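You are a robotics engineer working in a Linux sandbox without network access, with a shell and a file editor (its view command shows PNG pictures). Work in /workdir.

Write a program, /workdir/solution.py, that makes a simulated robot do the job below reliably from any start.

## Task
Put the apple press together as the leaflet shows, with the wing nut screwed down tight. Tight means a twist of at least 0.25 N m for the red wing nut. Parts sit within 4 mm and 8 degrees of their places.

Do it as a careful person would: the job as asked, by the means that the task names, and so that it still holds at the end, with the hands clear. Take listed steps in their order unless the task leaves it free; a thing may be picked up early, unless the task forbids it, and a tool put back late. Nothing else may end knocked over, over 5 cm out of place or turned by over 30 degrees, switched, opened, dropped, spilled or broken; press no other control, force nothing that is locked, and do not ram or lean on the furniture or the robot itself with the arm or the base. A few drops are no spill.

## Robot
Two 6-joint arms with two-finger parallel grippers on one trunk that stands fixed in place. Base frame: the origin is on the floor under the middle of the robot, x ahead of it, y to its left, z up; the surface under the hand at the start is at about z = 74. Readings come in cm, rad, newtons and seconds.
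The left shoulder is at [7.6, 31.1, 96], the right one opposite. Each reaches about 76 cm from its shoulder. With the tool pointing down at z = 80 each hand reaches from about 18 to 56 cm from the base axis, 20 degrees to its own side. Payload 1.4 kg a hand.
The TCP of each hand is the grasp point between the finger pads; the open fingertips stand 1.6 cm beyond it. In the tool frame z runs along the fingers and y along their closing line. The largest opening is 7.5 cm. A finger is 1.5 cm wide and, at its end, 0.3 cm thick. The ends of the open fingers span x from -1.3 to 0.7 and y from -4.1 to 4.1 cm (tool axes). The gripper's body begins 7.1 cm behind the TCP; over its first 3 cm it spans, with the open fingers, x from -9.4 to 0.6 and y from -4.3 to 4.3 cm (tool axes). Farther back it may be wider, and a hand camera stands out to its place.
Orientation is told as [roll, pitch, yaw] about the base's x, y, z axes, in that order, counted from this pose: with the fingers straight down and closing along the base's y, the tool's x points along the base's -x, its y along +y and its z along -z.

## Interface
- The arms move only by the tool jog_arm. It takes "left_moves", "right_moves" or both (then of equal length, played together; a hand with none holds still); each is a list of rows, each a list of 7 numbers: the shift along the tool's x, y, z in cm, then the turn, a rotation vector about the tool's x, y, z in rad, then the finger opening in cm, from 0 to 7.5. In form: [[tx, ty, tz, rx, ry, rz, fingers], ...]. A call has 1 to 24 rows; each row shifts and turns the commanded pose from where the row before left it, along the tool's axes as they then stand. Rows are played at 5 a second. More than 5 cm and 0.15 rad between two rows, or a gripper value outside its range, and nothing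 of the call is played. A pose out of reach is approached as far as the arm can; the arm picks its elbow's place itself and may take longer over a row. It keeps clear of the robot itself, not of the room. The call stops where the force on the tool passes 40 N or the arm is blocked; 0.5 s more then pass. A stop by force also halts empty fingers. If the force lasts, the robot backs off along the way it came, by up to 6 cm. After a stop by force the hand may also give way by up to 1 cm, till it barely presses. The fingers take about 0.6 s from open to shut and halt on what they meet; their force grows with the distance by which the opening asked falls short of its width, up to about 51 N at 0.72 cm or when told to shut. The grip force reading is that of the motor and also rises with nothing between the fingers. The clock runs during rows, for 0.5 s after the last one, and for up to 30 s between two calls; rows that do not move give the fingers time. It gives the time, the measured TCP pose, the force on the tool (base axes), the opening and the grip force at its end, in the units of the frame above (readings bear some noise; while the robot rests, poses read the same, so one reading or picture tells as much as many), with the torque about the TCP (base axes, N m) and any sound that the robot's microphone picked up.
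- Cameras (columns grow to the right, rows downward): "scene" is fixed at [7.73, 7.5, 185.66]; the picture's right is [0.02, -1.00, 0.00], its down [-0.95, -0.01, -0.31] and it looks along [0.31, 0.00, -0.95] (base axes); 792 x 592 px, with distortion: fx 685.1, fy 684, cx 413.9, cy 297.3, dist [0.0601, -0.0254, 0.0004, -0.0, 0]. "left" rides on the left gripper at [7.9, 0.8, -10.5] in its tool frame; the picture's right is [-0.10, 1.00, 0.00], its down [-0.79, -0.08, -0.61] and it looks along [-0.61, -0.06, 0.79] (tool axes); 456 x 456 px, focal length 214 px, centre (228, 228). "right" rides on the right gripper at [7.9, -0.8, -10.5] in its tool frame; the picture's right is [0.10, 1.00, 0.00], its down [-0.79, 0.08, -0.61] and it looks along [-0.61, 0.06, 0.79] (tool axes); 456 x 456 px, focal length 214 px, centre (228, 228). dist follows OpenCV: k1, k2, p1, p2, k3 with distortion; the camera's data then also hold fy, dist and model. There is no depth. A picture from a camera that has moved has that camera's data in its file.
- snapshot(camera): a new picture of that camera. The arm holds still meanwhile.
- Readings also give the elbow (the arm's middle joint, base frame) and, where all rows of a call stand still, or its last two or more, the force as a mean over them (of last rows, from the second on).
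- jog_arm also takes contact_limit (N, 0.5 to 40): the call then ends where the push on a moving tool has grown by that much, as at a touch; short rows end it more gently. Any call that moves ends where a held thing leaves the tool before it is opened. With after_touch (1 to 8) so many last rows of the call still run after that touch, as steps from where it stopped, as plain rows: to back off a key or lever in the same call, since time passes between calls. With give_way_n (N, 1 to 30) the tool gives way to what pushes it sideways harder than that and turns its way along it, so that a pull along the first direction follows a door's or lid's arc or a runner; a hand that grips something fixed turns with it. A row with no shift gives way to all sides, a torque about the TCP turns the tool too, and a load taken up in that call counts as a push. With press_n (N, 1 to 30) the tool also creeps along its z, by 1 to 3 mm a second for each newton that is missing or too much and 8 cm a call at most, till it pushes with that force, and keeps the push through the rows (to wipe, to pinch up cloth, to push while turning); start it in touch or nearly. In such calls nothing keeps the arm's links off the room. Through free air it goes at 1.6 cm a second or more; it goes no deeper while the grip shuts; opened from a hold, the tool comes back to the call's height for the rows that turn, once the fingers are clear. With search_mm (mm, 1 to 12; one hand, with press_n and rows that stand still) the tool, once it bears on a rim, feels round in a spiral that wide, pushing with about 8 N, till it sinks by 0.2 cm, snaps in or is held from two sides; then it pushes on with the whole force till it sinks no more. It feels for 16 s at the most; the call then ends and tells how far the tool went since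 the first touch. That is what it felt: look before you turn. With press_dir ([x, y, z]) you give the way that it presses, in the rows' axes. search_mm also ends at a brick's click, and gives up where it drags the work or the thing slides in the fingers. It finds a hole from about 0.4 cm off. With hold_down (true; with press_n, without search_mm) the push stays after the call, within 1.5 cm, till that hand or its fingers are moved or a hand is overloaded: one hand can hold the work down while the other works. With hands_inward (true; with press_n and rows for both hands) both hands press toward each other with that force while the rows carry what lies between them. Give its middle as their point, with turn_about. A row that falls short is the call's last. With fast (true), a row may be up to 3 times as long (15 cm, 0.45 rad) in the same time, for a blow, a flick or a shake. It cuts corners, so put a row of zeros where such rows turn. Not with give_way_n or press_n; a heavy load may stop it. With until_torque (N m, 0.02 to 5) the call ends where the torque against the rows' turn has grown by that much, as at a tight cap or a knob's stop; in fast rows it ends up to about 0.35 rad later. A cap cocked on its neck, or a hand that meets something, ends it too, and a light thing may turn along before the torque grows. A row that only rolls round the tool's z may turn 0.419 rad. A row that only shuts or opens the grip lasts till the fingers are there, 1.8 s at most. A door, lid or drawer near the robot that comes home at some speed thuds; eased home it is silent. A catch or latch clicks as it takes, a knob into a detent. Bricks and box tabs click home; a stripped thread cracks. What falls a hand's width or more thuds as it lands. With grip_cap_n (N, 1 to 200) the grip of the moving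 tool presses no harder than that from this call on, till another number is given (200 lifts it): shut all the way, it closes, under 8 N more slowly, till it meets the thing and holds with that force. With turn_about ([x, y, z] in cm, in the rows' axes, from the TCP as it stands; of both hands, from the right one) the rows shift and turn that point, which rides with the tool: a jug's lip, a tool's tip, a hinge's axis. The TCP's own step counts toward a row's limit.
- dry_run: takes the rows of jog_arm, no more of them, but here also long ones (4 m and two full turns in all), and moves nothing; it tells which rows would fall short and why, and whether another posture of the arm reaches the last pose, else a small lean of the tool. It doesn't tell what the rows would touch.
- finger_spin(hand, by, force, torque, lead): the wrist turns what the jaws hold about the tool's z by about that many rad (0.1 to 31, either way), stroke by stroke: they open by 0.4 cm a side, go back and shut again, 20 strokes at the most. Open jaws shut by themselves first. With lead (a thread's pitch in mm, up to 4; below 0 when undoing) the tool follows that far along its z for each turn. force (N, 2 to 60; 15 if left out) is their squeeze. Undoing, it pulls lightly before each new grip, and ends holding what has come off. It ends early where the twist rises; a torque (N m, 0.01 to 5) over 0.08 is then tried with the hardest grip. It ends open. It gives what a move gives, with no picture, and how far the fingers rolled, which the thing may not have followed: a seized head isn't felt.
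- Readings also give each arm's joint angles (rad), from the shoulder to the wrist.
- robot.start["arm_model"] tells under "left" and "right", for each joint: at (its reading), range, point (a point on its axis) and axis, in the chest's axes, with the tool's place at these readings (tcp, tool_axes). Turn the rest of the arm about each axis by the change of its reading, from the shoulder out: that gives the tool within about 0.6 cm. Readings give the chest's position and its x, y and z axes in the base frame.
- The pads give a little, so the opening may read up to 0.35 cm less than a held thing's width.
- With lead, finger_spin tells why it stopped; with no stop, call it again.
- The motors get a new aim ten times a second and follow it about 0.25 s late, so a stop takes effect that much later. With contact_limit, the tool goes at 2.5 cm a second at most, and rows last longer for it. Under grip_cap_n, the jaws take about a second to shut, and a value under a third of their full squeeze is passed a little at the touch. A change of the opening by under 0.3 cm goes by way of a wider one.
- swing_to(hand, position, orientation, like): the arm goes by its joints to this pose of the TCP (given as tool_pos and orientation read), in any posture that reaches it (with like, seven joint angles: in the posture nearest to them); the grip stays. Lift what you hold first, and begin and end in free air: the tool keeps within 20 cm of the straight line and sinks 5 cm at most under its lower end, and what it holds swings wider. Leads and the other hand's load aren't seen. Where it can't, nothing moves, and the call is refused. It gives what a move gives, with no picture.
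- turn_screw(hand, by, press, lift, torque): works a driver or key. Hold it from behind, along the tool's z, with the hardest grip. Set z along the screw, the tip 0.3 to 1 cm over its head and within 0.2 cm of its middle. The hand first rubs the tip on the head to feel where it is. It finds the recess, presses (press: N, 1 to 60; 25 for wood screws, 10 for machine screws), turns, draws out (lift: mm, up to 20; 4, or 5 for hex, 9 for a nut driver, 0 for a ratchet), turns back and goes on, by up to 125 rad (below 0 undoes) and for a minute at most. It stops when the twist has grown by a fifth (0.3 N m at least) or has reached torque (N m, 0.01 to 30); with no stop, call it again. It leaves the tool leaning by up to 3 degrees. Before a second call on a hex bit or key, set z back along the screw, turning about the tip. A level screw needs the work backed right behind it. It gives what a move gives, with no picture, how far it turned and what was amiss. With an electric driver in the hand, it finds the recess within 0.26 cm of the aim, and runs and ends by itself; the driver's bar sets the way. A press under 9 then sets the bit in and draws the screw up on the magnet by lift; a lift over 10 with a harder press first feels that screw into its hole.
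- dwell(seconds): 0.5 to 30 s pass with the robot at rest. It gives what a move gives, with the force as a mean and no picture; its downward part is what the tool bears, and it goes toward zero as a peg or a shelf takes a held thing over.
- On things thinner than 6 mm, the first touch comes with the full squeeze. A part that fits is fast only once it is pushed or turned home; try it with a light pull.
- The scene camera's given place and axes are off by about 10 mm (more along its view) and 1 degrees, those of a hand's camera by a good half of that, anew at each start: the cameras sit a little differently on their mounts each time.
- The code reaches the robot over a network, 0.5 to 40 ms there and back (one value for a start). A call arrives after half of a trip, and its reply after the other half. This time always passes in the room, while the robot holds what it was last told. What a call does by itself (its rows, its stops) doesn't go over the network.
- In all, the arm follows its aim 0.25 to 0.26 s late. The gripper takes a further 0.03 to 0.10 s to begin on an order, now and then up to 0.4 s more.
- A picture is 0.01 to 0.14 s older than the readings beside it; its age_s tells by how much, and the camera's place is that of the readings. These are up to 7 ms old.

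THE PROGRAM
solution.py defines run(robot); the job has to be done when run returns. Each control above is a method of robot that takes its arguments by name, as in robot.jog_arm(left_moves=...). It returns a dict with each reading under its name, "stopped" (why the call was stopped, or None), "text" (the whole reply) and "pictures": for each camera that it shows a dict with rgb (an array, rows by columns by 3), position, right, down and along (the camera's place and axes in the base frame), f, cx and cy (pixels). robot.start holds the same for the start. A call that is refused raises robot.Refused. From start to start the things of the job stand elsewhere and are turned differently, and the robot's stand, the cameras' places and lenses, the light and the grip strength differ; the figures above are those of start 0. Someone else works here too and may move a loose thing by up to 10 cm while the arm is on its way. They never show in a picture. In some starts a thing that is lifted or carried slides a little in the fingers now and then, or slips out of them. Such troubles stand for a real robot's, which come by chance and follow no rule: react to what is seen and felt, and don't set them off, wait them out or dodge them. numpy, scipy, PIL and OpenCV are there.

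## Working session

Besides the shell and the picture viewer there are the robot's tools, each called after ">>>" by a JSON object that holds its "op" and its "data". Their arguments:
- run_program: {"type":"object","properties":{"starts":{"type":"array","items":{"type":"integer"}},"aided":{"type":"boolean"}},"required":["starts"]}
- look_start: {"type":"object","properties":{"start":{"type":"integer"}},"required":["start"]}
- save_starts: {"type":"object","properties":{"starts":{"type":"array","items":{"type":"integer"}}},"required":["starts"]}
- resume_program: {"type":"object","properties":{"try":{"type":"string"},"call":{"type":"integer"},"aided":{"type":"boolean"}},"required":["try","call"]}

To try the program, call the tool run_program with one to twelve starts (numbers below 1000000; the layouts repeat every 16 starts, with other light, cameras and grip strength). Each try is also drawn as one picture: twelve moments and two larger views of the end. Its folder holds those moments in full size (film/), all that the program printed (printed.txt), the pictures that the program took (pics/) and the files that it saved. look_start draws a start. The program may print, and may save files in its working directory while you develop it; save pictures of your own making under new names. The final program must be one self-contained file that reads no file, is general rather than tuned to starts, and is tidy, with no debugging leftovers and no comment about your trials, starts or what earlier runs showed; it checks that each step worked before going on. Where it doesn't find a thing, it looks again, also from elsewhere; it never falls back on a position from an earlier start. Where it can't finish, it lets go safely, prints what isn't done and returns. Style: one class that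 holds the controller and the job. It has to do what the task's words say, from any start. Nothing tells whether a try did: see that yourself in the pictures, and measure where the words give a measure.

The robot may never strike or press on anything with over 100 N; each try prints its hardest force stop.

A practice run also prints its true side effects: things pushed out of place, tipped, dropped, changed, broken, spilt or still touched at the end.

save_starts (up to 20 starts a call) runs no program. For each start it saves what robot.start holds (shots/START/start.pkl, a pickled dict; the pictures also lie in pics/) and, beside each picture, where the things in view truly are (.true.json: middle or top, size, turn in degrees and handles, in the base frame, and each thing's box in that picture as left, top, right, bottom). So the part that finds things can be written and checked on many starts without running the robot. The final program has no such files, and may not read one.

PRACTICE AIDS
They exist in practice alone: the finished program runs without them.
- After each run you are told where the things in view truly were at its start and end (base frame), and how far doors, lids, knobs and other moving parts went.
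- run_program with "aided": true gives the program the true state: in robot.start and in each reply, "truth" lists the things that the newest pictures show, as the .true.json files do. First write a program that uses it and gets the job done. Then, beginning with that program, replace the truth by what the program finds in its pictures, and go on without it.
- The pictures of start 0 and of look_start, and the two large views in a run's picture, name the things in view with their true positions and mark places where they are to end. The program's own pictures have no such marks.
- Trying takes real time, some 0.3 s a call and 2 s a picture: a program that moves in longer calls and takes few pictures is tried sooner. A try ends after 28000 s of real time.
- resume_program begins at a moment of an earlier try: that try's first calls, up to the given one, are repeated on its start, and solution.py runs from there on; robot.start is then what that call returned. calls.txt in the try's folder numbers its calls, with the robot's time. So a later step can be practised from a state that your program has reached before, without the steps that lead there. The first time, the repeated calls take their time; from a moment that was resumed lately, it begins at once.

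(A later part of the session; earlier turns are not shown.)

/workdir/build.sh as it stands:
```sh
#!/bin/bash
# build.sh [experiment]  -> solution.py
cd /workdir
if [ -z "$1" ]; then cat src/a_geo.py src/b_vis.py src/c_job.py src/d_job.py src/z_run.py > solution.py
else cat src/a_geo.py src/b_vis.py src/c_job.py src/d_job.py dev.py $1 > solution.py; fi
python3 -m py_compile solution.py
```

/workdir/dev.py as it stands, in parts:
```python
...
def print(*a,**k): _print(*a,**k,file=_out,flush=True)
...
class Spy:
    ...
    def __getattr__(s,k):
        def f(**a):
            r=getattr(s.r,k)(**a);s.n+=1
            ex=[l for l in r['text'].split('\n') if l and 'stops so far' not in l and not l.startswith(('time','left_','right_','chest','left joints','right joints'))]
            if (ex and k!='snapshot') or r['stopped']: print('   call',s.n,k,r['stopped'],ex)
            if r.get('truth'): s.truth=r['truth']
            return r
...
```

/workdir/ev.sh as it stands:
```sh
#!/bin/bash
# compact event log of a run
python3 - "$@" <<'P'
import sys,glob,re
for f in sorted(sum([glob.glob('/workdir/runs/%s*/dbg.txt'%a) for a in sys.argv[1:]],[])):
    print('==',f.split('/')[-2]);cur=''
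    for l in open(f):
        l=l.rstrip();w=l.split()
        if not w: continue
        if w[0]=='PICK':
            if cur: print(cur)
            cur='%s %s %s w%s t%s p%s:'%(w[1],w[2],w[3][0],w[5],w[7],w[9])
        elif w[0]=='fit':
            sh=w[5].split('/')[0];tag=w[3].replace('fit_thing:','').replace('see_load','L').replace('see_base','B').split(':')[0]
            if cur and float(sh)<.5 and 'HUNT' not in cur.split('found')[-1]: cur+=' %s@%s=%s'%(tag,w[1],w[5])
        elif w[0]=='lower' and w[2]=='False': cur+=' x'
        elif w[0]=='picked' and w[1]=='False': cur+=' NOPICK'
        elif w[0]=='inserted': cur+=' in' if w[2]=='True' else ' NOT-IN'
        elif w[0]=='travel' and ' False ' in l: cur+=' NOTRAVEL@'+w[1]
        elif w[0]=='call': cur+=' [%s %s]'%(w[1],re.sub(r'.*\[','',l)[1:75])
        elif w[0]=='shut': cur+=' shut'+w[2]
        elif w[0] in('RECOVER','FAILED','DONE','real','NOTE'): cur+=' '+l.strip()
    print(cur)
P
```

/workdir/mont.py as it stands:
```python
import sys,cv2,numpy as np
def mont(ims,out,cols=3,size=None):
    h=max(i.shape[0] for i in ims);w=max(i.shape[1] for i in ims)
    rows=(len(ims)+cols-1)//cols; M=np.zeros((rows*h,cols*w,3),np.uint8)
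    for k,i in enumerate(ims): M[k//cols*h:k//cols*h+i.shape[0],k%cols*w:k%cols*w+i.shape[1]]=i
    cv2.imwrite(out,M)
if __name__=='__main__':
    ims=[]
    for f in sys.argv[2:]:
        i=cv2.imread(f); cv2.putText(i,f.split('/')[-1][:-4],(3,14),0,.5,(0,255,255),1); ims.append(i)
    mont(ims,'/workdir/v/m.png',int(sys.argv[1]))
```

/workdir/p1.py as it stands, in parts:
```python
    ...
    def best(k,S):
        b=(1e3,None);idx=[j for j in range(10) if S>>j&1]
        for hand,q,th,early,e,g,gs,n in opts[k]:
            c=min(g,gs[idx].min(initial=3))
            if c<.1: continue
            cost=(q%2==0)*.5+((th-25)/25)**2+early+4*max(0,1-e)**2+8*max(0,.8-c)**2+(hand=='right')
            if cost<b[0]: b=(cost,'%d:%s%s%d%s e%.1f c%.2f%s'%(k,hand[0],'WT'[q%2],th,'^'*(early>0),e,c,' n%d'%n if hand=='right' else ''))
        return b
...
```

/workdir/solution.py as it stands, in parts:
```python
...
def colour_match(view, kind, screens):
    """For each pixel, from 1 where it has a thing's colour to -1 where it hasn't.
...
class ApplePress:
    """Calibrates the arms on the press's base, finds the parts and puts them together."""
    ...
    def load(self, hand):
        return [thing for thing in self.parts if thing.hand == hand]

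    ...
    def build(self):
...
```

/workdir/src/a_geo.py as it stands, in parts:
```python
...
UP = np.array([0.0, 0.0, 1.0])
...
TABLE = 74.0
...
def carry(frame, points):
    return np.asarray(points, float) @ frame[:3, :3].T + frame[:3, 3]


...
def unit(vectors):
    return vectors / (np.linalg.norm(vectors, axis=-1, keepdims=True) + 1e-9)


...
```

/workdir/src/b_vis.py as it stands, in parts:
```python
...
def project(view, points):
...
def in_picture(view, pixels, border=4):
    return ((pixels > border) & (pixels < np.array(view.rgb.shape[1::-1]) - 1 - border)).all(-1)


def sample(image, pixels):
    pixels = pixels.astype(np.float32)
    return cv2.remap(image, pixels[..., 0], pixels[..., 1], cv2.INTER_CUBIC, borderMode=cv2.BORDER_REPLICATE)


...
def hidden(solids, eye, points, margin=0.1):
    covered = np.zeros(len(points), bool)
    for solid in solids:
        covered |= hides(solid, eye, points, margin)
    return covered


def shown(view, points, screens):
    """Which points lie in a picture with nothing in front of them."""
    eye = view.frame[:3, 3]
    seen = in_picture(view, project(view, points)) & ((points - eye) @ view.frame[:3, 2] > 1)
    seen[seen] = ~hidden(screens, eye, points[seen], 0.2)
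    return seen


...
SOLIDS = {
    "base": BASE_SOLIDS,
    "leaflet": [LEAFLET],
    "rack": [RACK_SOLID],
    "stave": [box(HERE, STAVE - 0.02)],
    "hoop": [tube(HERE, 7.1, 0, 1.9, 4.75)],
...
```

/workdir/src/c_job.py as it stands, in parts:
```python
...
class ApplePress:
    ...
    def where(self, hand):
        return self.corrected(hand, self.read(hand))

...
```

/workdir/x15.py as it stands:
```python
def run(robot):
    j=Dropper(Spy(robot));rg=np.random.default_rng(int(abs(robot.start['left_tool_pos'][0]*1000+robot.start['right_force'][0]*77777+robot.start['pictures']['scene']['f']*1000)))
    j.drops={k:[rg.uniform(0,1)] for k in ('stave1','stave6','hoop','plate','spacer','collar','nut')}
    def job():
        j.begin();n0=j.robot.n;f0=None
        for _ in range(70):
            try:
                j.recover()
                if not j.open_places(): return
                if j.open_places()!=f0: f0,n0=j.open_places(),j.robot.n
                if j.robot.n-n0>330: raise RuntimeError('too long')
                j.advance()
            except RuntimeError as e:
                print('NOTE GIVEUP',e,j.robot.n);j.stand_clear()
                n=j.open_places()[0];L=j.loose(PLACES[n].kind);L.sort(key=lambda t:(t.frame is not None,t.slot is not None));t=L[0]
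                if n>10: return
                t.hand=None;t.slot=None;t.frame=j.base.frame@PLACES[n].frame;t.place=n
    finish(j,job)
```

```bash
cd /workdir && cat > ev2.sh <<'P'
#!/bin/bash
./ev.sh "$@" | sed 's/NOTE //g; s/\[[0-9]* \(stops so far\|hardest press\)[^]]*\]*//g; s/ [a-zA-Z]*@[0-9]*=0\.[0-9]*\/[0-9]*//g; s/  */ /g; s/ NOTRAVEL@[0-9]* NOT-IN//' | grep -v ":\( x\)* in$" | awk '/: NOPICK *$/{n++;if(n>2)next} !/NOPICK/{n=0} {print}' | cut -c1-${W:-330}
P
sed -i "s/if l and 'stops so far' not in l/if l and 'stops so far' not in l and 'hardest press' not in l/" dev.py
./ev2.sh 029_start41 029_start43 029_start46; grep -h "left the tool\|thud" runs/0[0-2][0-8]*/dbg.txt runs/0[01]9*/dbg.txt | cut -c1-200; grep -l "left the tool" runs/*/dbg.txt runs/*/calls.txt 2>/dev/null
```

```text
== 029_start41
68 stave r w1.2 t30 p6: DROP stave at [40. -3.3 89.3] HUNT stave@78 id [58. -7. 77.] id [60. -2. 75.] id [ 54. -10. 75.] id [ 54. -19. 75.] id [40. 13. 79.] found@152 [36.02 15.79 78.31] lean 90 [([38.3, 20.7, 80.0], -87.0, 0)]
152 stave l w2.8 t75 p2: NOPICK
164 stave l w2.8 t75 p2: NOPICK
182 stave l w2.8 t85 p2: NOPICK HUNT stave@185 id [40. 26. 86.] found@194 [41.46 27.37 79.19] lean 18 [([37.9, 25.3, 80.0], -87.0, 0)]
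269 stave l w1.2 t10 p1: NOPICK HUNT stave@272 id [42. 14. 75.] found@279 [40.96 18.98 75.51] lean 89 [([38.0, 25.2, 80.0], -87.0, 0)]
375 stave l w1.2 t30 p0: DROP stave at [39.9 22.5 83.6] HUNT stave@385 id [32. 12. 75.] found@394 [31.31 10.04 74.65] lean 90 [([31.9, 10.8, 74.6], 27.0, 90)]
394 stave r w2.8 t65 p3: [401 stopped in row 6 (right hand): the force on the tool changed by as much as] NOPICK
466 stave l w1.2 t25 p3: in GIVEUP neither hand can get at the stave 493
495 hoop l w2.4 t10 p10: DROP hoop at [51.9 27.1 78. ] HUNT hoop@505 id [52. 24. 76.] found@513 [52.63 29.79 75.97] lean 179 [([52.8, 30.8, 74.9], -174.0, 0)] GIVEUP neither hand can get at the hoop 513
515 plate l w4.0 t30 p11: DROP plate at [ 36.3 -17.7 78.8] HUNT plate@526 id [ 36. -14. 75.] found@544 [ 34.7 -17.23 78.32] lean 179 [([35.6, -16.3, 76.1], -168.0, 0)]
544 plate r w4.0 t135 pmove: NOPICK HUNT plate@549 id [ 32. -17. 75.] found@565 [ 34.62 -17.17 78.32] lean 179 [([35.6, -16.3, 76.1], -168.0, 0)]
565 plate r w4.0 t135 pmove: NOPICK HUNT plate@570 id [ 32. -17. 75.] found@577 [ 34.57 -17.01 74. ] lean 0 [([35.6, -16.3, 76.1], -168.0, 0)]
611 spacer r w5.2 t30 p12: DROP spacer at [34.3 -3.9 84. ] HUNT spacer@621 id [37. -4. 75.] found@630 [34.35 -3.75 74. ] lean 0 [([35.2, -3.2, 75.7], -80.0, 0)]
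703 collar r w3.6 t25 p14: DROP collar at [48.2 -5.3 94.6] HUNT collar@713 id [40. 15. 79.] id [51. 11. 75.] id [55. 10. 75.] id [42. 20. 75.] id [35. 26. 78.] id [41. 24. 75.] id [45. 6. 81.] id [34. 30. 78.] id [36. 22. 77.] id [41. 16. 75.] id [47. 10. 76.] id [41. 30. 75.] id [48. 4. 87.] id [52. 3. 87.] id [70. 10. 78.] fou
993 collar l w3.6 t40 p14: NOPICK HUNT collar@996 id [50. 32. 76.] id [50. 11. 75.] id [54. 10. 75.] id [49. 8. 84.] id [70. 11. 78.] found@1070 [70.16 9.77 77.27] lean 36 [([49.3, -3.3, 81.6], -172.0, 84)] GIVEUP too long 1070 DONE real 3224 s sim 2893 s
== 029_start43
38 stave r w1.2 t75 p7: x x cross@81 True [ 0.1 -0.1 -0.1 -2.3 0.7 0.2] x x x cross@134 True [ 0.3 -0.2 1. -1. 0.2 0. ] x in
169 stave l w1.2 t45 p8: DROP stave at [53. 24.6 88.7] [180 heard: thud']] HUNT stave@181 id [56. 22. 80.] found@190 [49.34 32.32 76.35] lean 88 [([49.9, 33.7, 75.4], -168.0, 90)]
190 stave l w1.2 t75 p8: x x cross@227 True [ 0.1 2.1 1.6 3.1 0.6 -0.1] in
369 stave l w1.2 t30 p5: DROP stave at [51.4 6.7 88. ] HUNT stave@380 id [52. 10. 89.] found@389 [54.11 9.63 80.11] lean 80 [([55.0, 10.4, 80.2], -73.0, 80)]
389 stave l w1.2 t35 p5: NOPICK
398 stave l w1.2 t25 p5: [403 stopped in row 4 (left hand): the force on the tool changed by as much as ] NOPICK
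460 stave l w1.2 t20 p4: in GIVEUP neither hand can get at the stave 488
490 hoop l w2.4 t10 p10: DROP hoop at [58.5 38.1 77.3] HUNT hoop@500 id [58. 33. 76.] found@508 [58.71 38.8 75.91] lean 180 [([59.0, 39.6, 74.9], -175.0, 0)] GIVEUP neither hand can get at the hoop 508
510 plate l w4.0 t25 p11: DROP plate at [47.9 1.1 91.7] HUNT plate@521 id [49. 3. 80.] found@530 [47.73 1.7 77.88] lean 60 [([48.1, 0.7, 79.0], -20.0, 60)]
530 plate l w4.0 t30 p11: [535 stopped in row 4 (left hand): the force on the tool changed by as much as ] NOPICK
537 plate l w4.0 t35 p11: NOPICK HUNT plate@541 id [46. -6. 76.] found@550 [43.07 -8.28 78.48] lean 134 [([44.7, -6.3, 76.9], -53.0, 134)]
550 plate r w4.0 t135 pmove: NOPICK HUNT plate@553 id [43. -8. 75.] found@561 [46.12 -7.8 78.47] lean 136 [([46.7, -5.9, 76.9], -83.0, 136)]
561 plate r w4.0 t95 pmove: NOPICK HUNT plate@564 id [46. -8. 75.] found@572 [46.72 -9.04 78.46] lean 136 [([47.0, -7.4, 76.9], -70.0, 136)]
572 plate r w4.0 t95 pmove: NOPICK HUNT plate@576 id [46. -9. 75.] found@584 [47.06 -9.86 77.15] lean 45 [([48.3, -9.3, 76.9], -20.0, 136)]
584 plate r w4.0 t50 p11: NOPICK
593 plate r w4.0 t55 p11: NOPICK
679 plate r w4.0 t60 p11: NOPICK HUNT plate@682 id [ 48. -10. 75.] found@690 [48.41 -9.9 78.46] lean 135 [([48.3, -9.3, 76.9], -21.0, 136)]
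690 plate l w4.0 t95 pmove: [698 left hand out of reach, approached as far as the arm can: row 3 (row 3: jo] [699 left hand out of reach, approached as far as the arm can: row 4 (row 4: jo] NOPICK
701 plate r w4.0 t105 pmove: NOPICK HUNT plate@709 id [ 48. -10. 75.] found@717 [50.07 -7.56 78.32] lean 180 [([51.6, -7.0, 76.1], -43.0, 180)]
717 plate r w4.0 t135 pmove: [723 stopped in row 5 (right hand): the force on the tool changed by as much as] NOPICK GIVEUP neither hand can get at the plate 725 DONE real 1769 s sim 1492 s
== 029_start46
84 stave r w1.2 t65 p6: DROP stave at [ 45.4 -18.4 88.8] [94 heard: thud']] HUNT stave@95 id [ 50. -16. 75.] found@103 [ 52.24 -16.49 74.63] lean 90 [([53.5, -15.6, 74.6], 128.0, 90)]
103 stave r w2.8 t105 pmove: setdown@111 [123 stopped in row 1 (right hand): the force on the tool passed its limit at 4] True HUNT stave@124 id [ 36. -14. 75.] found@132 [ 33.05 -14.82 74.62] lean 90 [([34.2, -14.3, 74.6], 93.0, 90)]
132 stave r w2.8 t85 p4: [137 the right forearm leant on something, up to 22 N', "stopped in row 7 (righ] NOPICK
139 stave r w2.8 t85 p4: [145 the right forearm leant on something, up to 26 N', "stopped in row 5 (righ] NOPICK
147 stave r w2.8 t85 p4: [153 the right forearm leant on something, up to 33 N', 'hardest press of base,] [154 the right forearm leant on something, up to 5 N', 'hardest press of base, ] [155 the right forearm leant on something, up to 5 N', 'hardest press of base, ] NOPICK
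155 stave r w2.8 t85 p4: [161 the right forearm leant on something, up to 22 N', 'hardest press of base,] NOPICK
163 stave r w2.8 t85 p4: [169 the right forearm leant on something, up to 37 N', 'hardest press of base,] [170 the right forearm leant on something, up to 10 N', 'hardest press of base,] [171 the right forearm leant on something, up to 6 N', 'hardest press of base, ] NOPICK
171 stave r w2.8 t85 p4: [177 the right forearm leant on something, up to 30 N', 'hardest press of base,] NOPICK
179 stave r w2.8 t85 p4: [185 the right forearm leant on something, up to 21 N', 'hardest press of base,] [186 the right forearm leant on something, up to 4 N', 'hardest press of base, ] [187 the right forearm leant on something, up to 4 N', 'hardest press of base, ] NOPICK
187 stave r w2.8 t85 p4: [192 the right forearm leant on something, up to 5 N', 'hardest press of base, ] [193 the right forearm leant on something, up to 23 N', 'hardest press of base,] NOPICK
195 stave r w2.8 t85 p4: [201 the right forearm leant on something, up to 20 N', 'hardest press of base,] NOPICK
203 stave r w2.8 t85 p4: [208 the right forearm leant on something, up to 5 N', 'hardest press of base, ] [209 the right forearm leant on something, up to 17 N', 'hardest press of base,] NOPICK
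211 stave r w2.8 t85 p4: [217 the right forearm leant on something, up to 21 N', 'hardest press of base,] [218 the right forearm leant on something, up to 5 N', 'hardest press of base, ] [219 the right forearm leant on something, up to 5 N', 'hardest press of base, ] NOPICK
219 stave r w2.8 t85 p4: [225 the right forearm leant on something, up to 36 N', 'hardest press of base,] [226 the right forearm leant on something, up to 9 N', 'hardest press of base, ] [227 the right forearm leant on something, up to 9 N', 'hardest press of base, ] NOPICK
227 stave r w2.8 t85 p4: [233 the right forearm leant on something, up to 28 N', 'hardest press of base,] NOPICK
235 stave r w2.8 t85 p4: [240 the right forearm leant on something, up to 6 N', 'hardest press of base, ] [241 the right forearm leant on something, up to 21 N', 'hardest press of base,] NOPICK
243 stave r w2.8 t85 p4: [248 the right forearm leant on something, up to 7 N', 'hardest press of base, ] [249 the right forearm leant on something, up to 38 N', 'hardest press of base,] [250 the right forearm leant on something, up to 8 N', 'hardest press of base, ] [251 the right forearm leant on something, up to 8 N', 'hardes
251 stave r w2.8 t85 p4: [257 the right forearm leant on something, up to 20 N', 'hardest press of base,] [258 the right forearm leant on something, up to 4 N', 'hardest press of base, ] [259 the right forearm leant on something, up to 4 N', 'hardest press of base, ] NOPICK
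259 stave r w2.8 t85 p4: [265 the right forearm leant on something, up to 24 N', 'hardest press of base,] NOPICK
267 stave r w2.8 t85 p4: [273 the right forearm leant on something, up to 26 N', 'hardest press of base,] NOPICK
275 stave r w2.8 t85 p4: [281 the right forearm leant on something, up to 17 N', 'hardest press of base,] NOPICK
283 stave r w2.8 t85 p4: [289 the right forearm leant on something, up to 25 N', 'hardest press of base,] [290 the right forearm leant on something, up to 4 N', 'hardest press of base, ] NOPICK
291 stave r w2.8 t85 p4: [297 the right forearm leant on something, up to 23 N', 'hardest press of base,] [298 the right forearm leant on something, up to 5 N', 'hardest press of base, ] [299 the right forearm leant on something, up to 5 N', 'hardest press of base, ] NOPICK
299 stave r w2.8 t85 p4: [305 the right forearm leant on something, up to 23 N', 'hardest press of base,] [306 the right forearm leant on something, up to 7 N', 'hardest press of base, ] [307 the right forearm leant on something, up to 7 N', 'hardest press of base, ] NOPICK
307 stave r w2.8 t85 p4: [312 the right forearm leant on something, up to 5 N', 'hardest press of base, ] [313 the right forearm leant on something, up to 23 N', 'hardest press of base,] [314 the right forearm leant on something, up to 4 N', 'hardest press of base, ] NOPICK
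315 stave r w2.8 t85 p4: [321 the right forearm leant on something, up to 20 N', 'hardest press of base,] [322 the right forearm leant on something, up to 5 N', 'hardest press of base, ] [323 the right forearm leant on something, up to 5 N', 'hardest press of base, ] NOPICK
323 stave r w2.8 t85 p4: [329 the right forearm leant on something, up to 36 N', 'hardest press of base,] [330 the right forearm leant on something, up to 8 N', 'hardest press of base, ] [331 the right forearm leant on something, up to 6 N', 'hardest press of base, ] NOPICK
331 stave r w2.8 t85 p4: [336 the right forearm leant on something, up to 6 N', 'hardest press of base, ] [337 the right forearm leant on something, up to 27 N', 'hardest press of base,] NOPICK
339 stave r w2.8 t85 p4: [345 the right forearm leant on something, up to 20 N', 'hardest press of base,] NOPICK
347 stave r w2.8 t85 p4: [353 the right forearm leant on something, up to 17 N', 'hardest press of base,] NOPICK
355 stave r w2.8 t85 p4: [361 the right forearm leant on something, up to 35 N', 'hardest press of base,] [362 the right forearm leant on something, up to 8 N', 'hardest press of base, ] [363 the right forearm leant on something, up to 8 N', 'hardest press of base, ] NOPICK
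363 stave r w2.8 t85 p4: [368 the right forearm leant on something, up to 4 N', 'hardest press of base, ] [369 the right forearm leant on something, up to 24 N', 'hardest press of base,] [370 the right forearm leant on something, up to 8 N', 'hardest press of base, ] [371 the right forearm leant on something, up to 9 N', 'hardes
371 stave r w2.8 t85 p4: [377 the right forearm leant on something, up to 24 N', 'hardest press of base,] [378 the right forearm leant on something, up to 5 N', 'hardest press of base, ] [379 the right forearm leant on something, up to 5 N', 'hardest press of base, ] NOPICK
379 stave r w2.8 t85 p4: [385 the right forearm leant on something, up to 37 N', 'hardest press of base,] [386 the right forearm leant on something, up to 10 N', 'hardest press of base,] [387 the right forearm leant on something, up to 7 N', 'hardest press of base, ] NOPICK
387 stave r w2.8 t85 p4: [393 the right forearm leant on something, up to 33 N', 'hardest press of base,] [394 the right forearm leant on something, up to 7 N', 'hardest press of base, ] [395 the right forearm leant on something, up to 7 N', 'hardest press of base, ] NOPICK
395 stave r w2.8 t75 p3: [398 the right forearm leant on something, up to 6 N', 'hardest press of base, ] [400 the right forearm leant on something, up to 29 N', 'hardest press of base,] [401 the right forearm leant on something, up to 33 N', 'hardest press of base,] [402 the right forearm leant on something, up to 4 N', 'hardes
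403 stave r w2.8 t85 p4: [409 the right forearm leant on something, up to 18 N', 'hardest press of base,] NOPICK
411 stave r w2.8 t85 p4: [417 the right forearm leant on something, up to 21 N', 'hardest press of base,] NOPICK GIVEUP too long 419 
421 stave l w1.2 t25 pmove: setdown@429 True
441 stave r w1.2 t30 p6: x in 
481 stave l w1.2 t30 p1: in 
511 stave l w1.2 t40 p8: in 
538 stave l w1.2 t30 p9: in 
569 stave l w1.2 t45 p5: DROP stave at [40.8 -4.2 98. ] [579 heard: thud, thud', 'hardest press of base, trunk or arm so far: 38 N']] HUNT stave@580 id [ 42. -14. 75.] found@589 [ 39.96 -10.44 74.76] lean 89 [([40.9, -9.7, 74.6], 98.0, 90)]
589 stave l w1.2 t50 p5: in 
619 stave l w1.2 t30 p4: in 
648 stave l w1.2 t30 p3: x x cross@686 True [ 0.7 -0.7 0.1 0.2 0. 0. ] in GIVEUP neither hand can get at the stave 704 
706 hoop l w2.4 t25 p10: DROP hoop at [53.7 7.5 94.5] HUNT hoop@716 id [54. -2. 90.] id [50. 12. 76.] found@733 [54.44 9.08 78.69] lean 155 [([54.8, 10.0, 77.9], 180.0, 25)] GIVEUP neither hand can get at the hoop 733 
734 plate r w4.0 t25 p11: DROP plate at [ 42. -21.4 84.5] HUNT plate@744 id [ 41. -18. 75.] found@752 [ 42.38 -21.43 74. ] lean 0 [([43.7, -20.7, 76.1], -25.0, 0)]
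752 plate r w4.0 t30 p11: in 
788 spacer r w5.2 t25 p12: DROP spacer at [ 57. -28.2 79.1] HUNT spacer@798 id [ 56. -27. 75.] found@806 [ 55.34 -29.71 74. ] lean 0 [([56.9, -28.5, 75.7], 92.0, 0)]
806 spacer r w5.2 t30 p12: in 
841 spacer r w5.2 t50 p13: in 
874 collar r w3.6 t25 p14: DROP collar at [ 53.2 -10.9 94.5] [883 heard: thud', 'hardest press of base, trunk or arm so far: 38 N']] HUNT collar@884 id [ 54. -13. 81.] id [ 44. -14. 75.] id [36. 16. 76.] id [48. 6. 76.] id [52. 13. 75.] id [40. 22. 78.] id [40. 26. 78.] id [41. 30. 78.] id [40. 18. 78.] id [45. 1. 81.] id [48. 2
   call 168 jog_arm None ['heard: thud']
   call 463 jog_arm None ['heard: thud']
   call 434 jog_arm stopped in row 11 (right hand): the held thing left the tool; the commanded pose is now the measured one ['stopped in row 11 (right hand): the held thing left the tool; the command
   call 736 jog_arm None ['heard: thud']
   call 448 jog_arm stopped in row 2 (right hand): the held thing left the tool; the commanded pose is now the measured one ['stopped in row 2 (right hand): the held thing left the tool; the commanded
   call 635 jog_arm None ['heard: thud']
runs/018_start4/dbg.txt
runs/020_start4/dbg.txt
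```

```bash
cd /workdir && for r in 018_start4 020_start4; do grep -B7 -A3 "left the tool" runs/$r/dbg.txt | cut -c1-170; echo; done; grep -c slid runs/0[12]*/dbg.txt | grep -v ":0" | tr '\n' ' '; grep -n "^ *44[5-8]\b" runs/020_start4/calls.txt | cut -c1-300
```

```text
   fit 425 right fit_thing:plate share 0.00/0 [0. 0. 0. 0. 0. 0.] sd [2.2 3.6 4.1 0.6 0.6 0.7]
  check plate [([59.5, -3.5, 80.1], -164.0, 0)]
KEPT spacer call 425
PICK 425 spacer right w 5.2 tilt 45 [ 47.24 -30.59  74.  ]
  travel 427 right [ 46.75 -30.59  80.39] True 3.2s t=677 off [-0.13 -0.07  0.36 -0.01  0.   -0.11]
   fit 428 right fit_thing:spacer share 0.81/120 [-0.07  0.06 -0.05  0.01 -0.06 -0.  ] sd [0.3 0.1 0.2 0.2 0.2 1.2]
  picked True 5.02
   call 434 jog_arm stopped in row 11 (right hand): the held thing left the tool; the commanded pose is now the measured one ['stopped in row 11 (right hand): the held th
  travel 434 right [59.04 -3.58 95.86] False 2.6s t=687 off [-11.19 -26.05  -0.8   -0.02  -0.36   0.24]
  inserted 434 False
RECOVER 434 t=687

  picked True 2.4
  travel 445 right [54.96  0.27 91.09] True 1.6s t=652 off [-0.39 -0.17 -0.37 -0.77  1.23 -0.21]
   fit 446 right see_base share 0.82/115 [0.06 0.16 0.19 0.1  0.09 0.03] sd [0.1 0.1 0.1 0.1 0.1 0.2]
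   fit 446 right see_load:hoop share 0.62/207 [-0.04  0.04  0.27 -0.64 -0.66  0.03] sd [0.2 0.1 0.1 0.1 0.1 0.6]
   fit 446 right see_load:hoop share 0.69/207 [ 0.14  0.16  0.22 -0.76 -0.99  0.21] sd [0.3 0.1 0.1 0.1 0.1 1.1]
   fit 446 right see_load:hoop share 0.68/207 [ 0.14  0.16  0.22 -0.76 -0.99  0.21] sd [0.3 0.1 0.1 0.1 0.1 1.7]
   sight 446 free [-5.38 -3.1  26.88 -1.49  0.48 -0.2 ]  [([59.0, -3.7, 90.0], -159.0, 2)]
   call 448 jog_arm stopped in row 2 (right hand): the held thing left the tool; the commanded pose is now the measured one ['stopped in row 2 (right hand): the held thin
  inserted 448 False
  step False 24 s
NOTE HUNT hoop@448

runs/020_start12/dbg.txt:2 runs/020_start3/dbg.txt:4 runs/020_start4/dbg.txt:1 runs/022_start1/dbg.txt:15 runs/022_start14/dbg.txt:16 runs/022_start15/dbg.txt:18 runs/022_start2/dbg.txt:13 runs/022_start6/dbg.txt:12 runs/022_start8/dbg.txt:12 runs/029_start33/dbg.txt:2 445:445 652.0 s jog_arm
446:446 652.0 s snapshot
447:447 653.7 s jog_arm
448:448 654.7 s jog_arm
```

```bash
cd /workdir
sed -n '/^PICK 132/,/^PICK 147/p' runs/029_start46/dbg.txt | cut -c1-260 | head -14; ls runs/029_start46/film | head -20; grep -n "^13[4-8] " runs/029_start46/calls.txt; sed -n '/^PICK 103/,/HUNT/p' runs/029_start46/dbg.txt | cut -c1-200 | tail -12
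```

```text
PICK 132 stave right w 2.8 tilt 85 place 4 early 0.6 cost 84.2 [ 33.05 -14.82  74.62]
  travel 134 right [ 36.47 -12.91  79.5 ] True 3.0s t=370 off [-0.01 -0.02 -0.01  0.1  -0.54 -0.45]
   fit 135 right fit_thing:stave share 0.81/84 [-0.11 -0.22  0.19 -0.13  0.11 -0.27] sd [0.1 0.1 0.7 1.5 1.1 0.1]
   call 137 jog_arm stopped in row 7 (right hand): the force on the tool changed by as much as was asked; the commanded pose now lies on the row's line, as far along as the tool got ['the right forearm leant on something, up to 22 N', "stopped in row 7 (right 
  picked False 4.06
  step False 37 s
PICK 139 stave right w 2.8 tilt 85 place 4 early 0.6 cost 58.6 [ 32.94 -15.04  74.81]
  travel 142 right [ 36.37 -13.15  79.68] True 2.3s t=391 off [0.06 0.04 0.11 0.35 0.03 0.13]
   fit 143 right fit_thing:stave share 0.83/84 [-0.07  0.12 -0.   -0.25  0.    0.22] sd [0.1 0.1 0.7 1.5 1.1 0.1]
   call 145 jog_arm stopped in row 5 (right hand): the force on the tool changed by as much as was asked; the commanded pose now lies on the row's line, as far along as the tool got ['the right forearm leant on something, up to 26 N', "stopped in row 5 (right 
  picked False 4.06
  step False 29 s
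PICK 147 stave right w 2.8 tilt 85 place 4 early 0.6 cost 61.4 [ 32.87 -14.92  74.8 ]
00_0s.png
01_82s.png
02_182s.png
03_343s.png
04_699s.png
05_976s.png
06_1225s.png
07_1599s.png
08_1946s.png
09_2408s.png
10_2818s.png
11_3198s.png
134:134 369.6 s jog_arm
135:135 369.6 s snapshot
136:136 370.7 s jog_arm
137:137 372.5 s jog_arm
138:138 373.6 s jog_arm
  picked True 2.7
NOTE setdown@111
  travel 112 right [ 36.02 -13.32  79.03] True 7.6s t=302 off [ 0.02 -0.05  0.13 -0.23  0.04 -0.21]
   fit 113 right see_load:stave share 0.76/83 [-0.01  0.07  0.04 -0.33 -0.06 -0.46] sd [0.1 0.1 0.5 0.9 0.5 0.1]
   fit 113 right see_load:stave share 0.77/83 [-0.01  0.07  0.04 -0.42 -0.1  -0.46] sd [0.1 0.1 0.5 0.9 0.5 0.1]
   fit 113 right see_load:stave share 0.77/83 [-0.01  0.07  0.04 -0.43 -0.11 -0.46] sd [0.1 0.1 0.5 1.  0.5 0.1]
   lower 5.0 True  [ 0.44 -0.22  5.48  0.01 -0.02 -0.09] [-0.5, -0.7, 1.5]
   lower -5.0 True [3, 1, 0] [ 0.2  -0.32  0.07  0.07  0.08 -0.18] [-3.0, -1.6, 17.2]
   call 123 jog_arm stopped in row 1 (right hand): the force on the tool passed its limit at 40 N (the readings are from after the stop); the commanded pose is now the measured one ['stopped in row 1 
NOTE True
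  step True 61 s
NOTE HUNT stave@124
```

View /workdir/runs/029_start46/film.png

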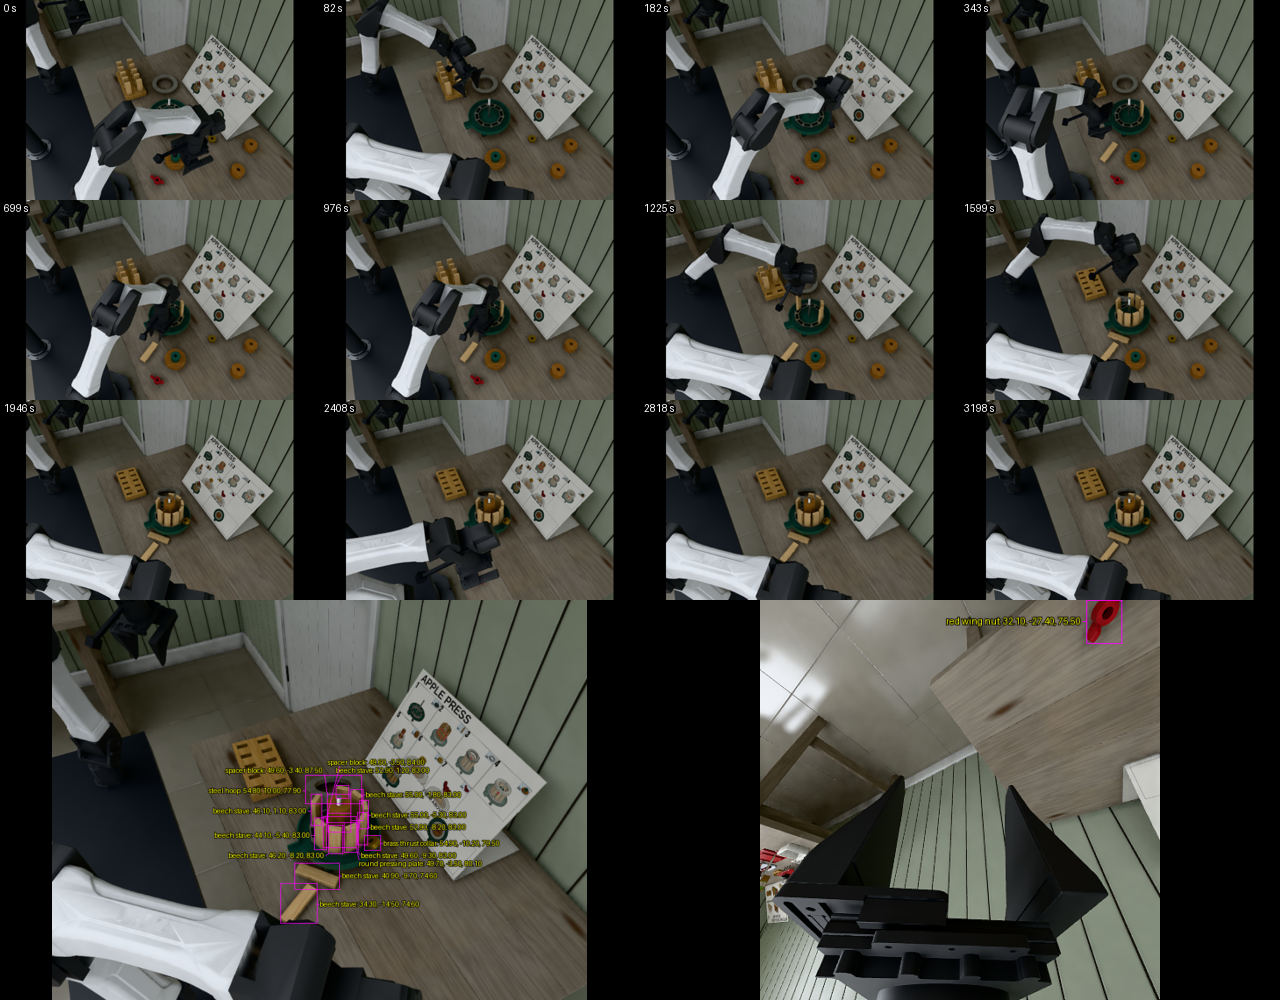

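```bash
cd /workdir && cat > hl.py <<'P'
import pickle,glob,re,sys,os,cv2,numpy as np
os.system('./build.sh >/dev/null; cp solution.py sol_off.py') if not os.environ.get('NB') else 0
from sol_off import *
import sol_off as S
from mont import mont
np.set_printoptions(suppress=True,precision=2,linewidth=200)
def hv(run,lo=0,hi=9999):
    out=[]
    for f in sorted(glob.glob(f'runs/{run}/hv_*.pkl'),key=lambda f:int(f.split('_')[-1][:-4])):
        n=int(f.split('_')[-1][:-4])
        if lo<=n<=hi:
            d,t=pickle.load(open(f,'rb'));v=SimpleNamespace(**d);v.rgb=v.rgb.astype(np.float32);v.truth=t;out.append(v)
    return out
def state(run,tag):
    n,d=pickle.load(open(f'runs/{run}/state_{tag}.pkl','rb'));j=ApplePress.__new__(ApplePress);vars(j).update(d);return j
def show(v): 
    im=(255*(v.rgb/255)**.8).astype(np.uint8)[...,::-1]
    return im.copy()
def up(v,im): return im.copy() if v.name=='scene' else im[::-1,::-1].copy()
P
cat > t22.py <<'P'
from hl import *
ims=[]
for run,n in (('029_start36',77),('029_start39',347),('029_start33',79),('029_start41',78)):
    V=hv(run,n,n+12)[:2]
    for v in V:
        im=show(v);m=colour_match(v,'stave',v.screens);b=im.copy();b[m>0]=(255,0,255)
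        for x in (im,b):
            x=up(v,x)
            if v.name=='scene': x=x[60:516,170:626]
            ims.append(cv2.resize(x,(340,340),interpolation=cv2.INTER_AREA))
mont(ims,'v/m.png',4)
P
python3 t22.py
```

```text
(no output)
```

View /workdir/v/m.png

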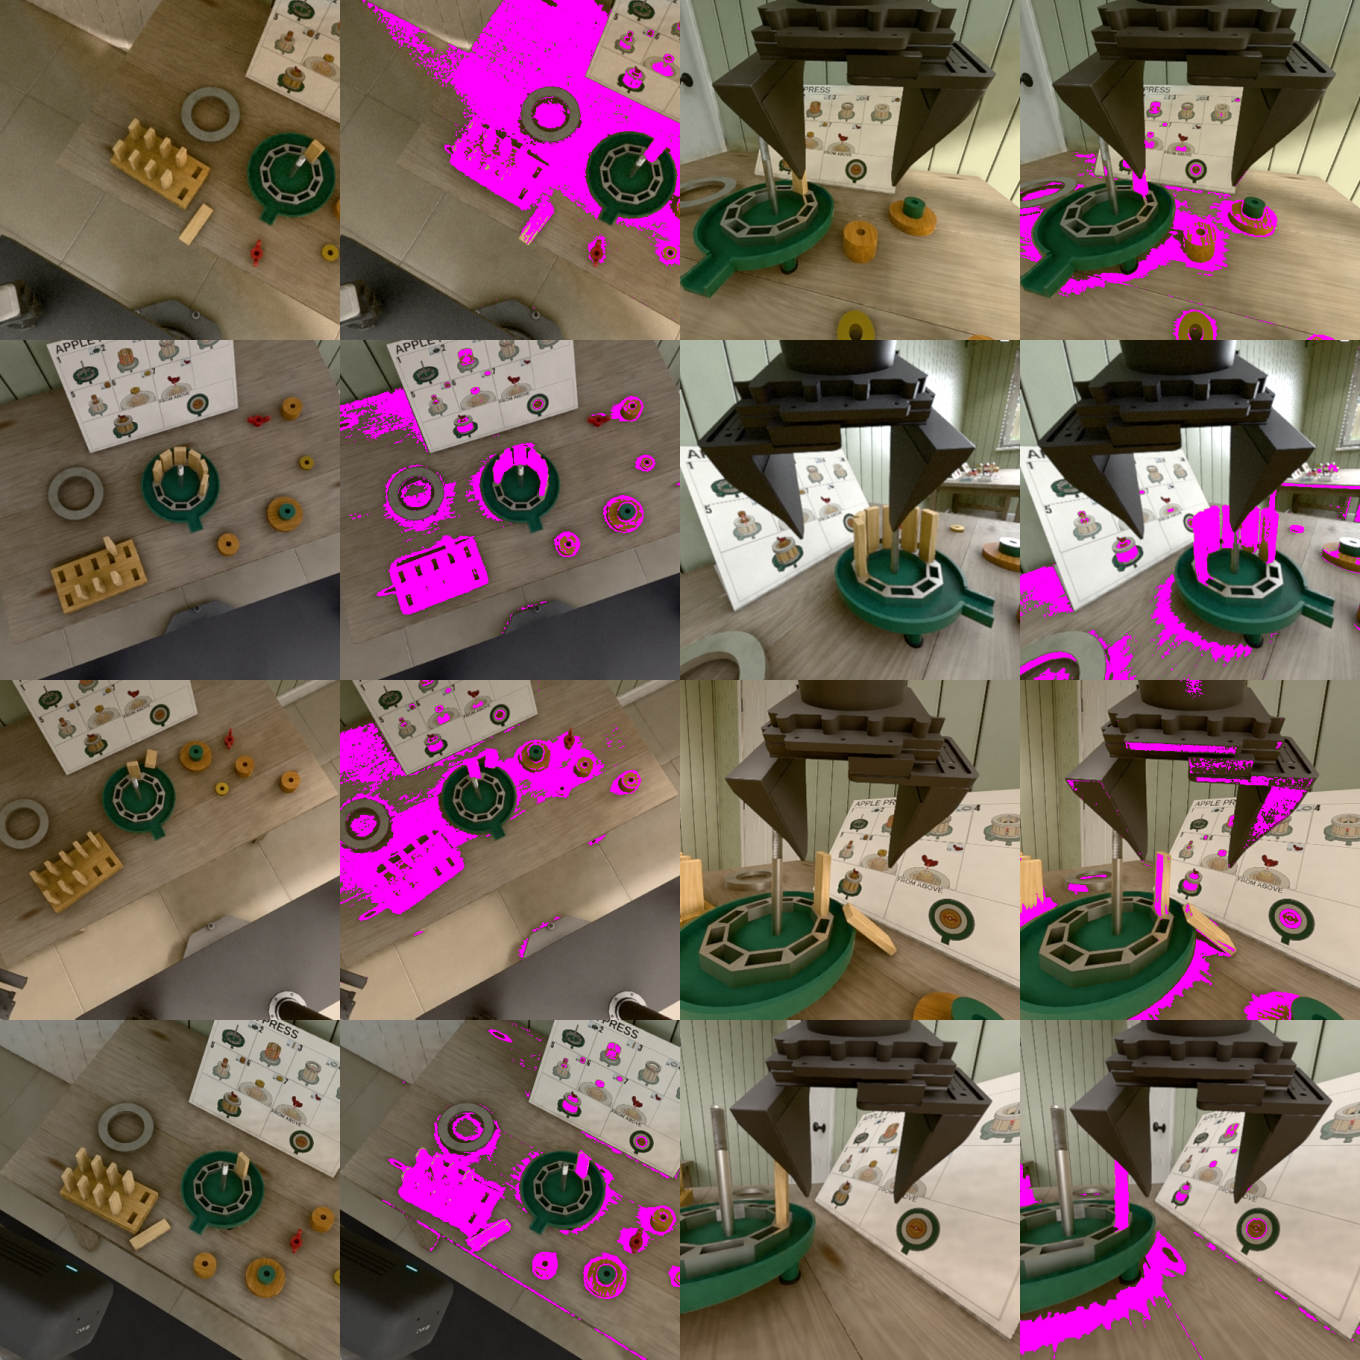

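```bash
cd /workdir && cat > t23.py <<'P'
from hl import *
def feats(view):
    logs=np.log(cv2.GaussianBlur(view.rgb,(0,0),0.6)+6)
    c=logs[...,[0,2,1]]-logs[...,[1,1,1]]*np.float32([1,1,0])
    table=np.array(list(product(range(26,71),range(-44,45),[TABLE+.5])))
    bare=sample(c,project(view,table)[None])[0][shown(view,table,view.screens)]
    bare=bare[(np.abs(bare[:,0])<.4)&(bare[:,2]>3.5)]
    return c,np.median(bare,0)
rg=np.random.default_rng(0);D=[]
def surf(s,n):
    "inner points of faces"
    if s.bore is None:
        p=rg.uniform(-1,1,(n,3))*np.maximum(s.half-.35,0);k=rg.choice(3,n,p=(1/s.half)/(1/s.half).sum());sg=rg.choice([-1,1],n);p[np.arange(n),k]=sg*s.half[k];nn=np.zeros((n,3));nn[np.arange(n),k]=sg
    else:
        a=rg.uniform(0,7,n);top=rg.random(n)<.6;r=np.where(top,rg.uniform((s.bore or 0)+.35,s.half[0]-.3,n),s.half[0]);z=np.where(top,s.half[2],rg.uniform(-1,1,n)*(s.half[2]-.3))
        p=np.c_[r*np.cos(a),r*np.sin(a),z];nn=np.where(top[:,None],UP,np.c_[np.cos(a),np.sin(a),0*a])
    return carry(s.frame,p),nn@s.frame[:3,:3].T
def kind(s):
    for k,L in SOLIDS.items():
        if s.half.shape==L[0].half.shape and np.allclose(s.half,L[0].half): return k
for ri,run in enumerate(sorted(glob.glob('runs/029*'))+['runs/028_start6']):
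    V=hv(run[5:]);V=[v for v in V if v.name=='scene'][:6]+[V[k] for k in rg.permutation(len(V))[:22] if V[k].name!='scene']
    for v in V:
        c,ref=feats(v);eye=v.frame[:3,3]
        T=np.c_[rg.uniform([28,-35],[66,38],(700,2)),np.full(700,74.02)]
        items=[('table',T,np.tile(UP,(700,1)),None)]+[(kind(s),*surf(s,60 if kind(s)=='stave' else 200),s) for s in v.screens if kind(s) not in(None,'base','leaflet')]
        for k,p,nn,s in items:
            ok=in_picture(v,project(v,p))&((p-eye)@v.frame[:3,2]>1)&((unit(eye-p)*nn).sum(1)>.3)
            ok[ok]=~hidden([o for o in v.screens if o is not s],eye,p[ok]+.3*unit(eye-p[ok]),.3)
            if ok.any():
                f=sample(c,project(v,p[ok])[None])[0]
                D+=[(k,v.name=='scene',ri,v.n,n[2]>.7,*(x-ref),*ref) for x,n in zip(f,nn[ok])]
pickle.dump(D,open('pix.pkl','wb'));print(Counter(d[0] for d in D))
P
python3 t23.py; cat > t24.py <<'P'
from hl import *
D=pickle.load(open('pix.pkl','rb'));K=np.array([d[0] for d in D]);A=np.array([d[1:] for d in D],float)
col={'table':(120,120,120),'rack':(255,120,0),'plate':(0,0,255),'spacer':(0,0,255),'stave':(0,200,0),'collar':(0,200,255),'hoop':(255,0,255)}
ims=[]
for sc in (1,0):
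  for a,b,ra,rb in ((5,6,(-1.5,.6),(-1.5,1.2)),(4,5,(-.3,.6),(-1.5,.6)),(4,6,(-.3,.6),(-1.5,1.2))):
    im=np.full((420,450,3),255,np.uint8)
    P=lambda x,y:(int((x-ra[0])/(ra[1]-ra[0])*450),int(420-(y-rb[0])/(rb[1]-rb[0])*420))
    for k,c in col.items():
        I=np.flatnonzero((K==k)&(A[:,0]==sc));I=np.random.permutation(I)[:2500 if k in('table','stave') else 700]
        for r in A[I]: cv2.circle(im,P(r[a],r[b]),1,(0,90,0) if k=='stave' and r[3] else c,-1)
    for t in np.arange(-1.5,1.3,.5 ): cv2.putText(im,'%.1f'%t,(0,P(0,t)[1]),0,.4,0)
    for t in np.arange(-1.5,1.3,.5 if a==5 else .1): cv2.putText(im,'%.1f'%t,(P(t,0)[0],415),0,.4,0)
    cv2.putText(im,'%s x=%s y=%s'%('scene' if sc else 'hand','....rbg'[a],'....rbg'[b]),(60,14),0,.5,0);ims.append(im)
mont(ims,'v/m.png',3)
P
NB=1 python3 t24.py
```

```text
Counter({'table': 36125, 'spacer': 13654, 'collar': 8743, 'hoop': 8244, 'stave': 6211, 'rack': 5567, 'nut': 4309, 'plate': 2473})
```

View /workdir/v/m.png

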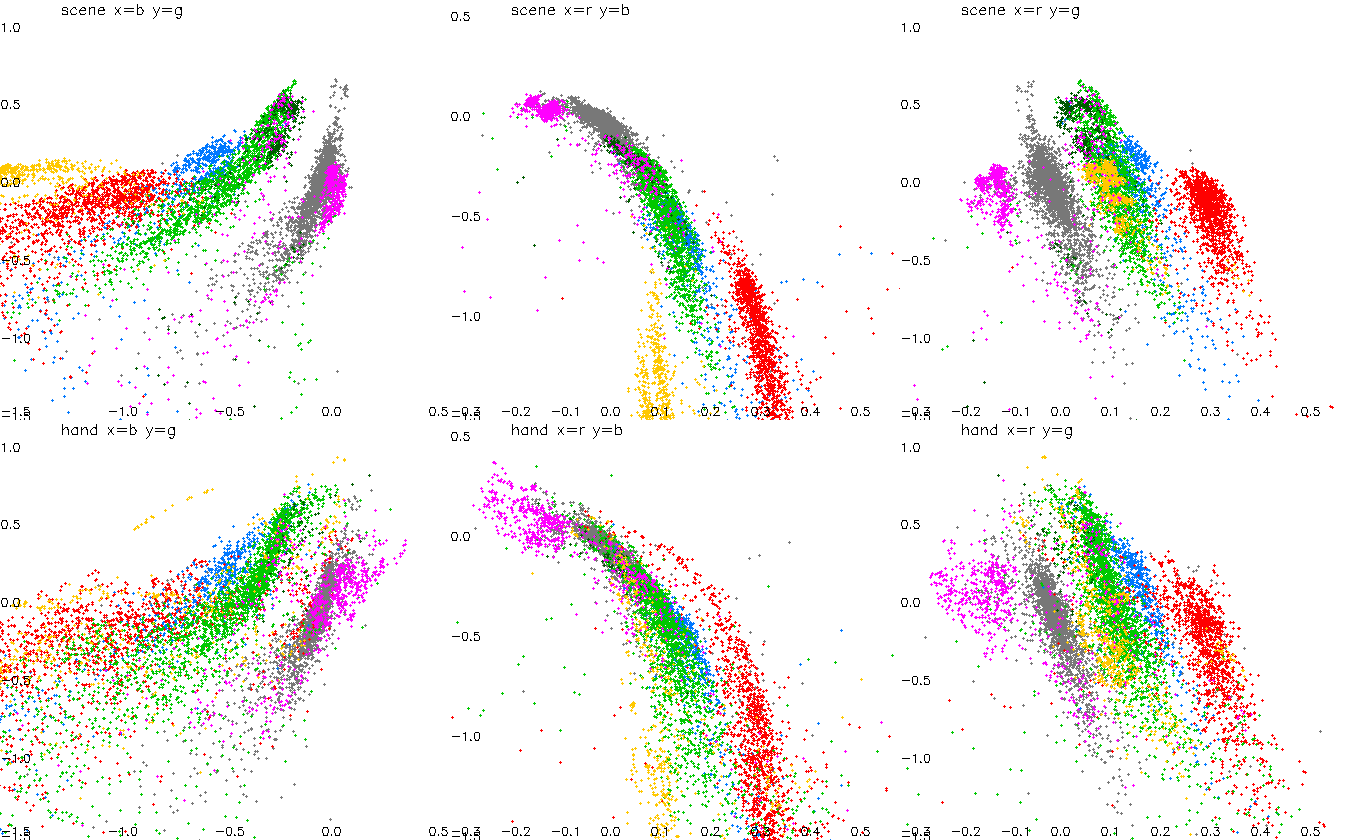

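```bash
cd /workdir && cat > t25.py <<'P'
from hl import *
D=pickle.load(open('pix.pkl','rb'));K=np.array([d[0] for d in D]);A=np.array([d[1:] for d in D],float)
def rgb(c): return np.exp(np.c_[c[:,0]+c[:,2],c[:,2],c[:,1]+c[:,2]])-6
X,R=rgb(A[:,4:7]+A[:,7:10]),rgb(A[:,7:10])
def F(X,o):
    l=np.log(np.maximum(X,0)+o);return np.c_[l[:,0]-l[:,1],l[:,2]-l[:,1],l[:,1]]
for o in (6,25,50,100):
    f=F(X,o)-F(R,o);best=None
    for k in np.arange(-.2,.3,.01):
        r=f[:,0]+k*f[:,2];th=(np.median(r[K=='table'])+np.median(r[K=='stave']))/2
        e=(r[K=='table']>th).mean()+(r[K=='stave']<th).mean()
        if best is None or e<best[0]: best=(e,k,th)
    print('off',o,np.array(best).round(3))
    if o in (6,50):
        k=best[1];r=f[:,0]+k*f[:,2]
        kb=np.polyfit(f[K=='table',2],f[K=='table',1],1)[0];b=f[:,1]-kb*f[:,2];print(' kb %.2f'%kb)
        for c in ('base','hoop','table','stave','rack','collar','spacer','plate','nut'):
            if (K==c).any(): print('  %-7s'%c,*[' r'+str((100*np.percentile(r[(K==c)&(A[:,0]==s)],[3,15,50,85,97])).round().astype(int))+' b'+str((100*np.percentile(b[(K==c)&(A[:,0]==s)],[3,15,50,85,97])).round().astype(int)) for s in (1,0)])
P
NB=1 python3 t25.py
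```

```text
off 6 [0.11 0.12 0.07]
 kb 0.37
  hoop     r[-45 -13 -10  10  16] b[-47 -34   3  10  13]  r[-20 -16  -8  11  17] b[-59 -31   2  12  19]
  table    r[-8 -2  0  3  6] b[-22  -6  -1   3   7]  r[-7 -2  0  2 16] b[-38  -5   0   3   9]
  stave    r[-8  9 13 16 18] b[-84 -60 -41 -32   4]  r[-10   9  13  16  20] b[-108  -71  -39  -31  -10]
  rack     r[10 14 18 21 23] b[-119  -85  -62  -51  -40]  r[11 15 19 21 23] b[-116  -76  -55  -45  -31]
  collar   r[ 8 10 12 14 16] b[-198 -175 -146 -116  -81]  r[ 2  6 10 15 30] b[-181 -161 -106  -38  -11]
  spacer   r[24 28 30 33 35] b[-146 -123  -99  -80  -61]  r[13 25 29 32 34] b[-147 -125  -83  -47   -8]
  plate    r[21 27 29 32 34] b[-150 -129 -105  -82  -58]  r[ 1 18 27 30 33] b[-154 -133  -99  -54   -7]
  nut      r[ 44  99 128 156 177] b[13 24 44 69 91]  r[  8  32 109 151 184] b[-4 12 39 63 99]
off 25 [0.11 0.08 0.06]
off 50 [0.12 0.05 0.05]
 kb 0.15
  hoop     r[-21  -9  -7   7  11] b[-25 -18   2   6   7]  r[-14 -11  -6   8  12] b[-28 -17   2   6  12]
  table    r[-6 -2  0  2  4] b[-8 -3  0  2  4]  r[-6 -1  0  2 11] b[-20  -2   0   1   4]
  stave    r[-5  7  9 11 12] b[-33 -28 -23 -18   2]  r[-7  6  9 11 14] b[-38 -30 -23 -18   0]
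  rack     r[ 6  9 12 15 15] b[-42 -38 -33 -26 -13]  r[ 7 11 14 15 16] b[-41 -37 -32 -26 -16]
  collar   r[ 6  7  9 10 11] b[-72 -69 -64 -51 -34]  r[ 1  4  7 10 23] b[-67 -61 -47 -19  -4]
  spacer   r[15 20 22 23 24] b[-55 -51 -45 -39 -24]  r[ 9 18 22 24 25] b[-55 -50 -42 -24  -5]
  plate    r[12 17 20 22 23] b[-50 -46 -41 -34 -12]  r[ 1 11 19 22 24] b[-57 -49 -37 -15  -2]
  nut      r[30 57 71 80 86] b[ 5 12 18 23 26]  r[ 6 24 62 81 89] b[-2  8 18 24 30]
off 100 [0.12 0.01 0.04]
```

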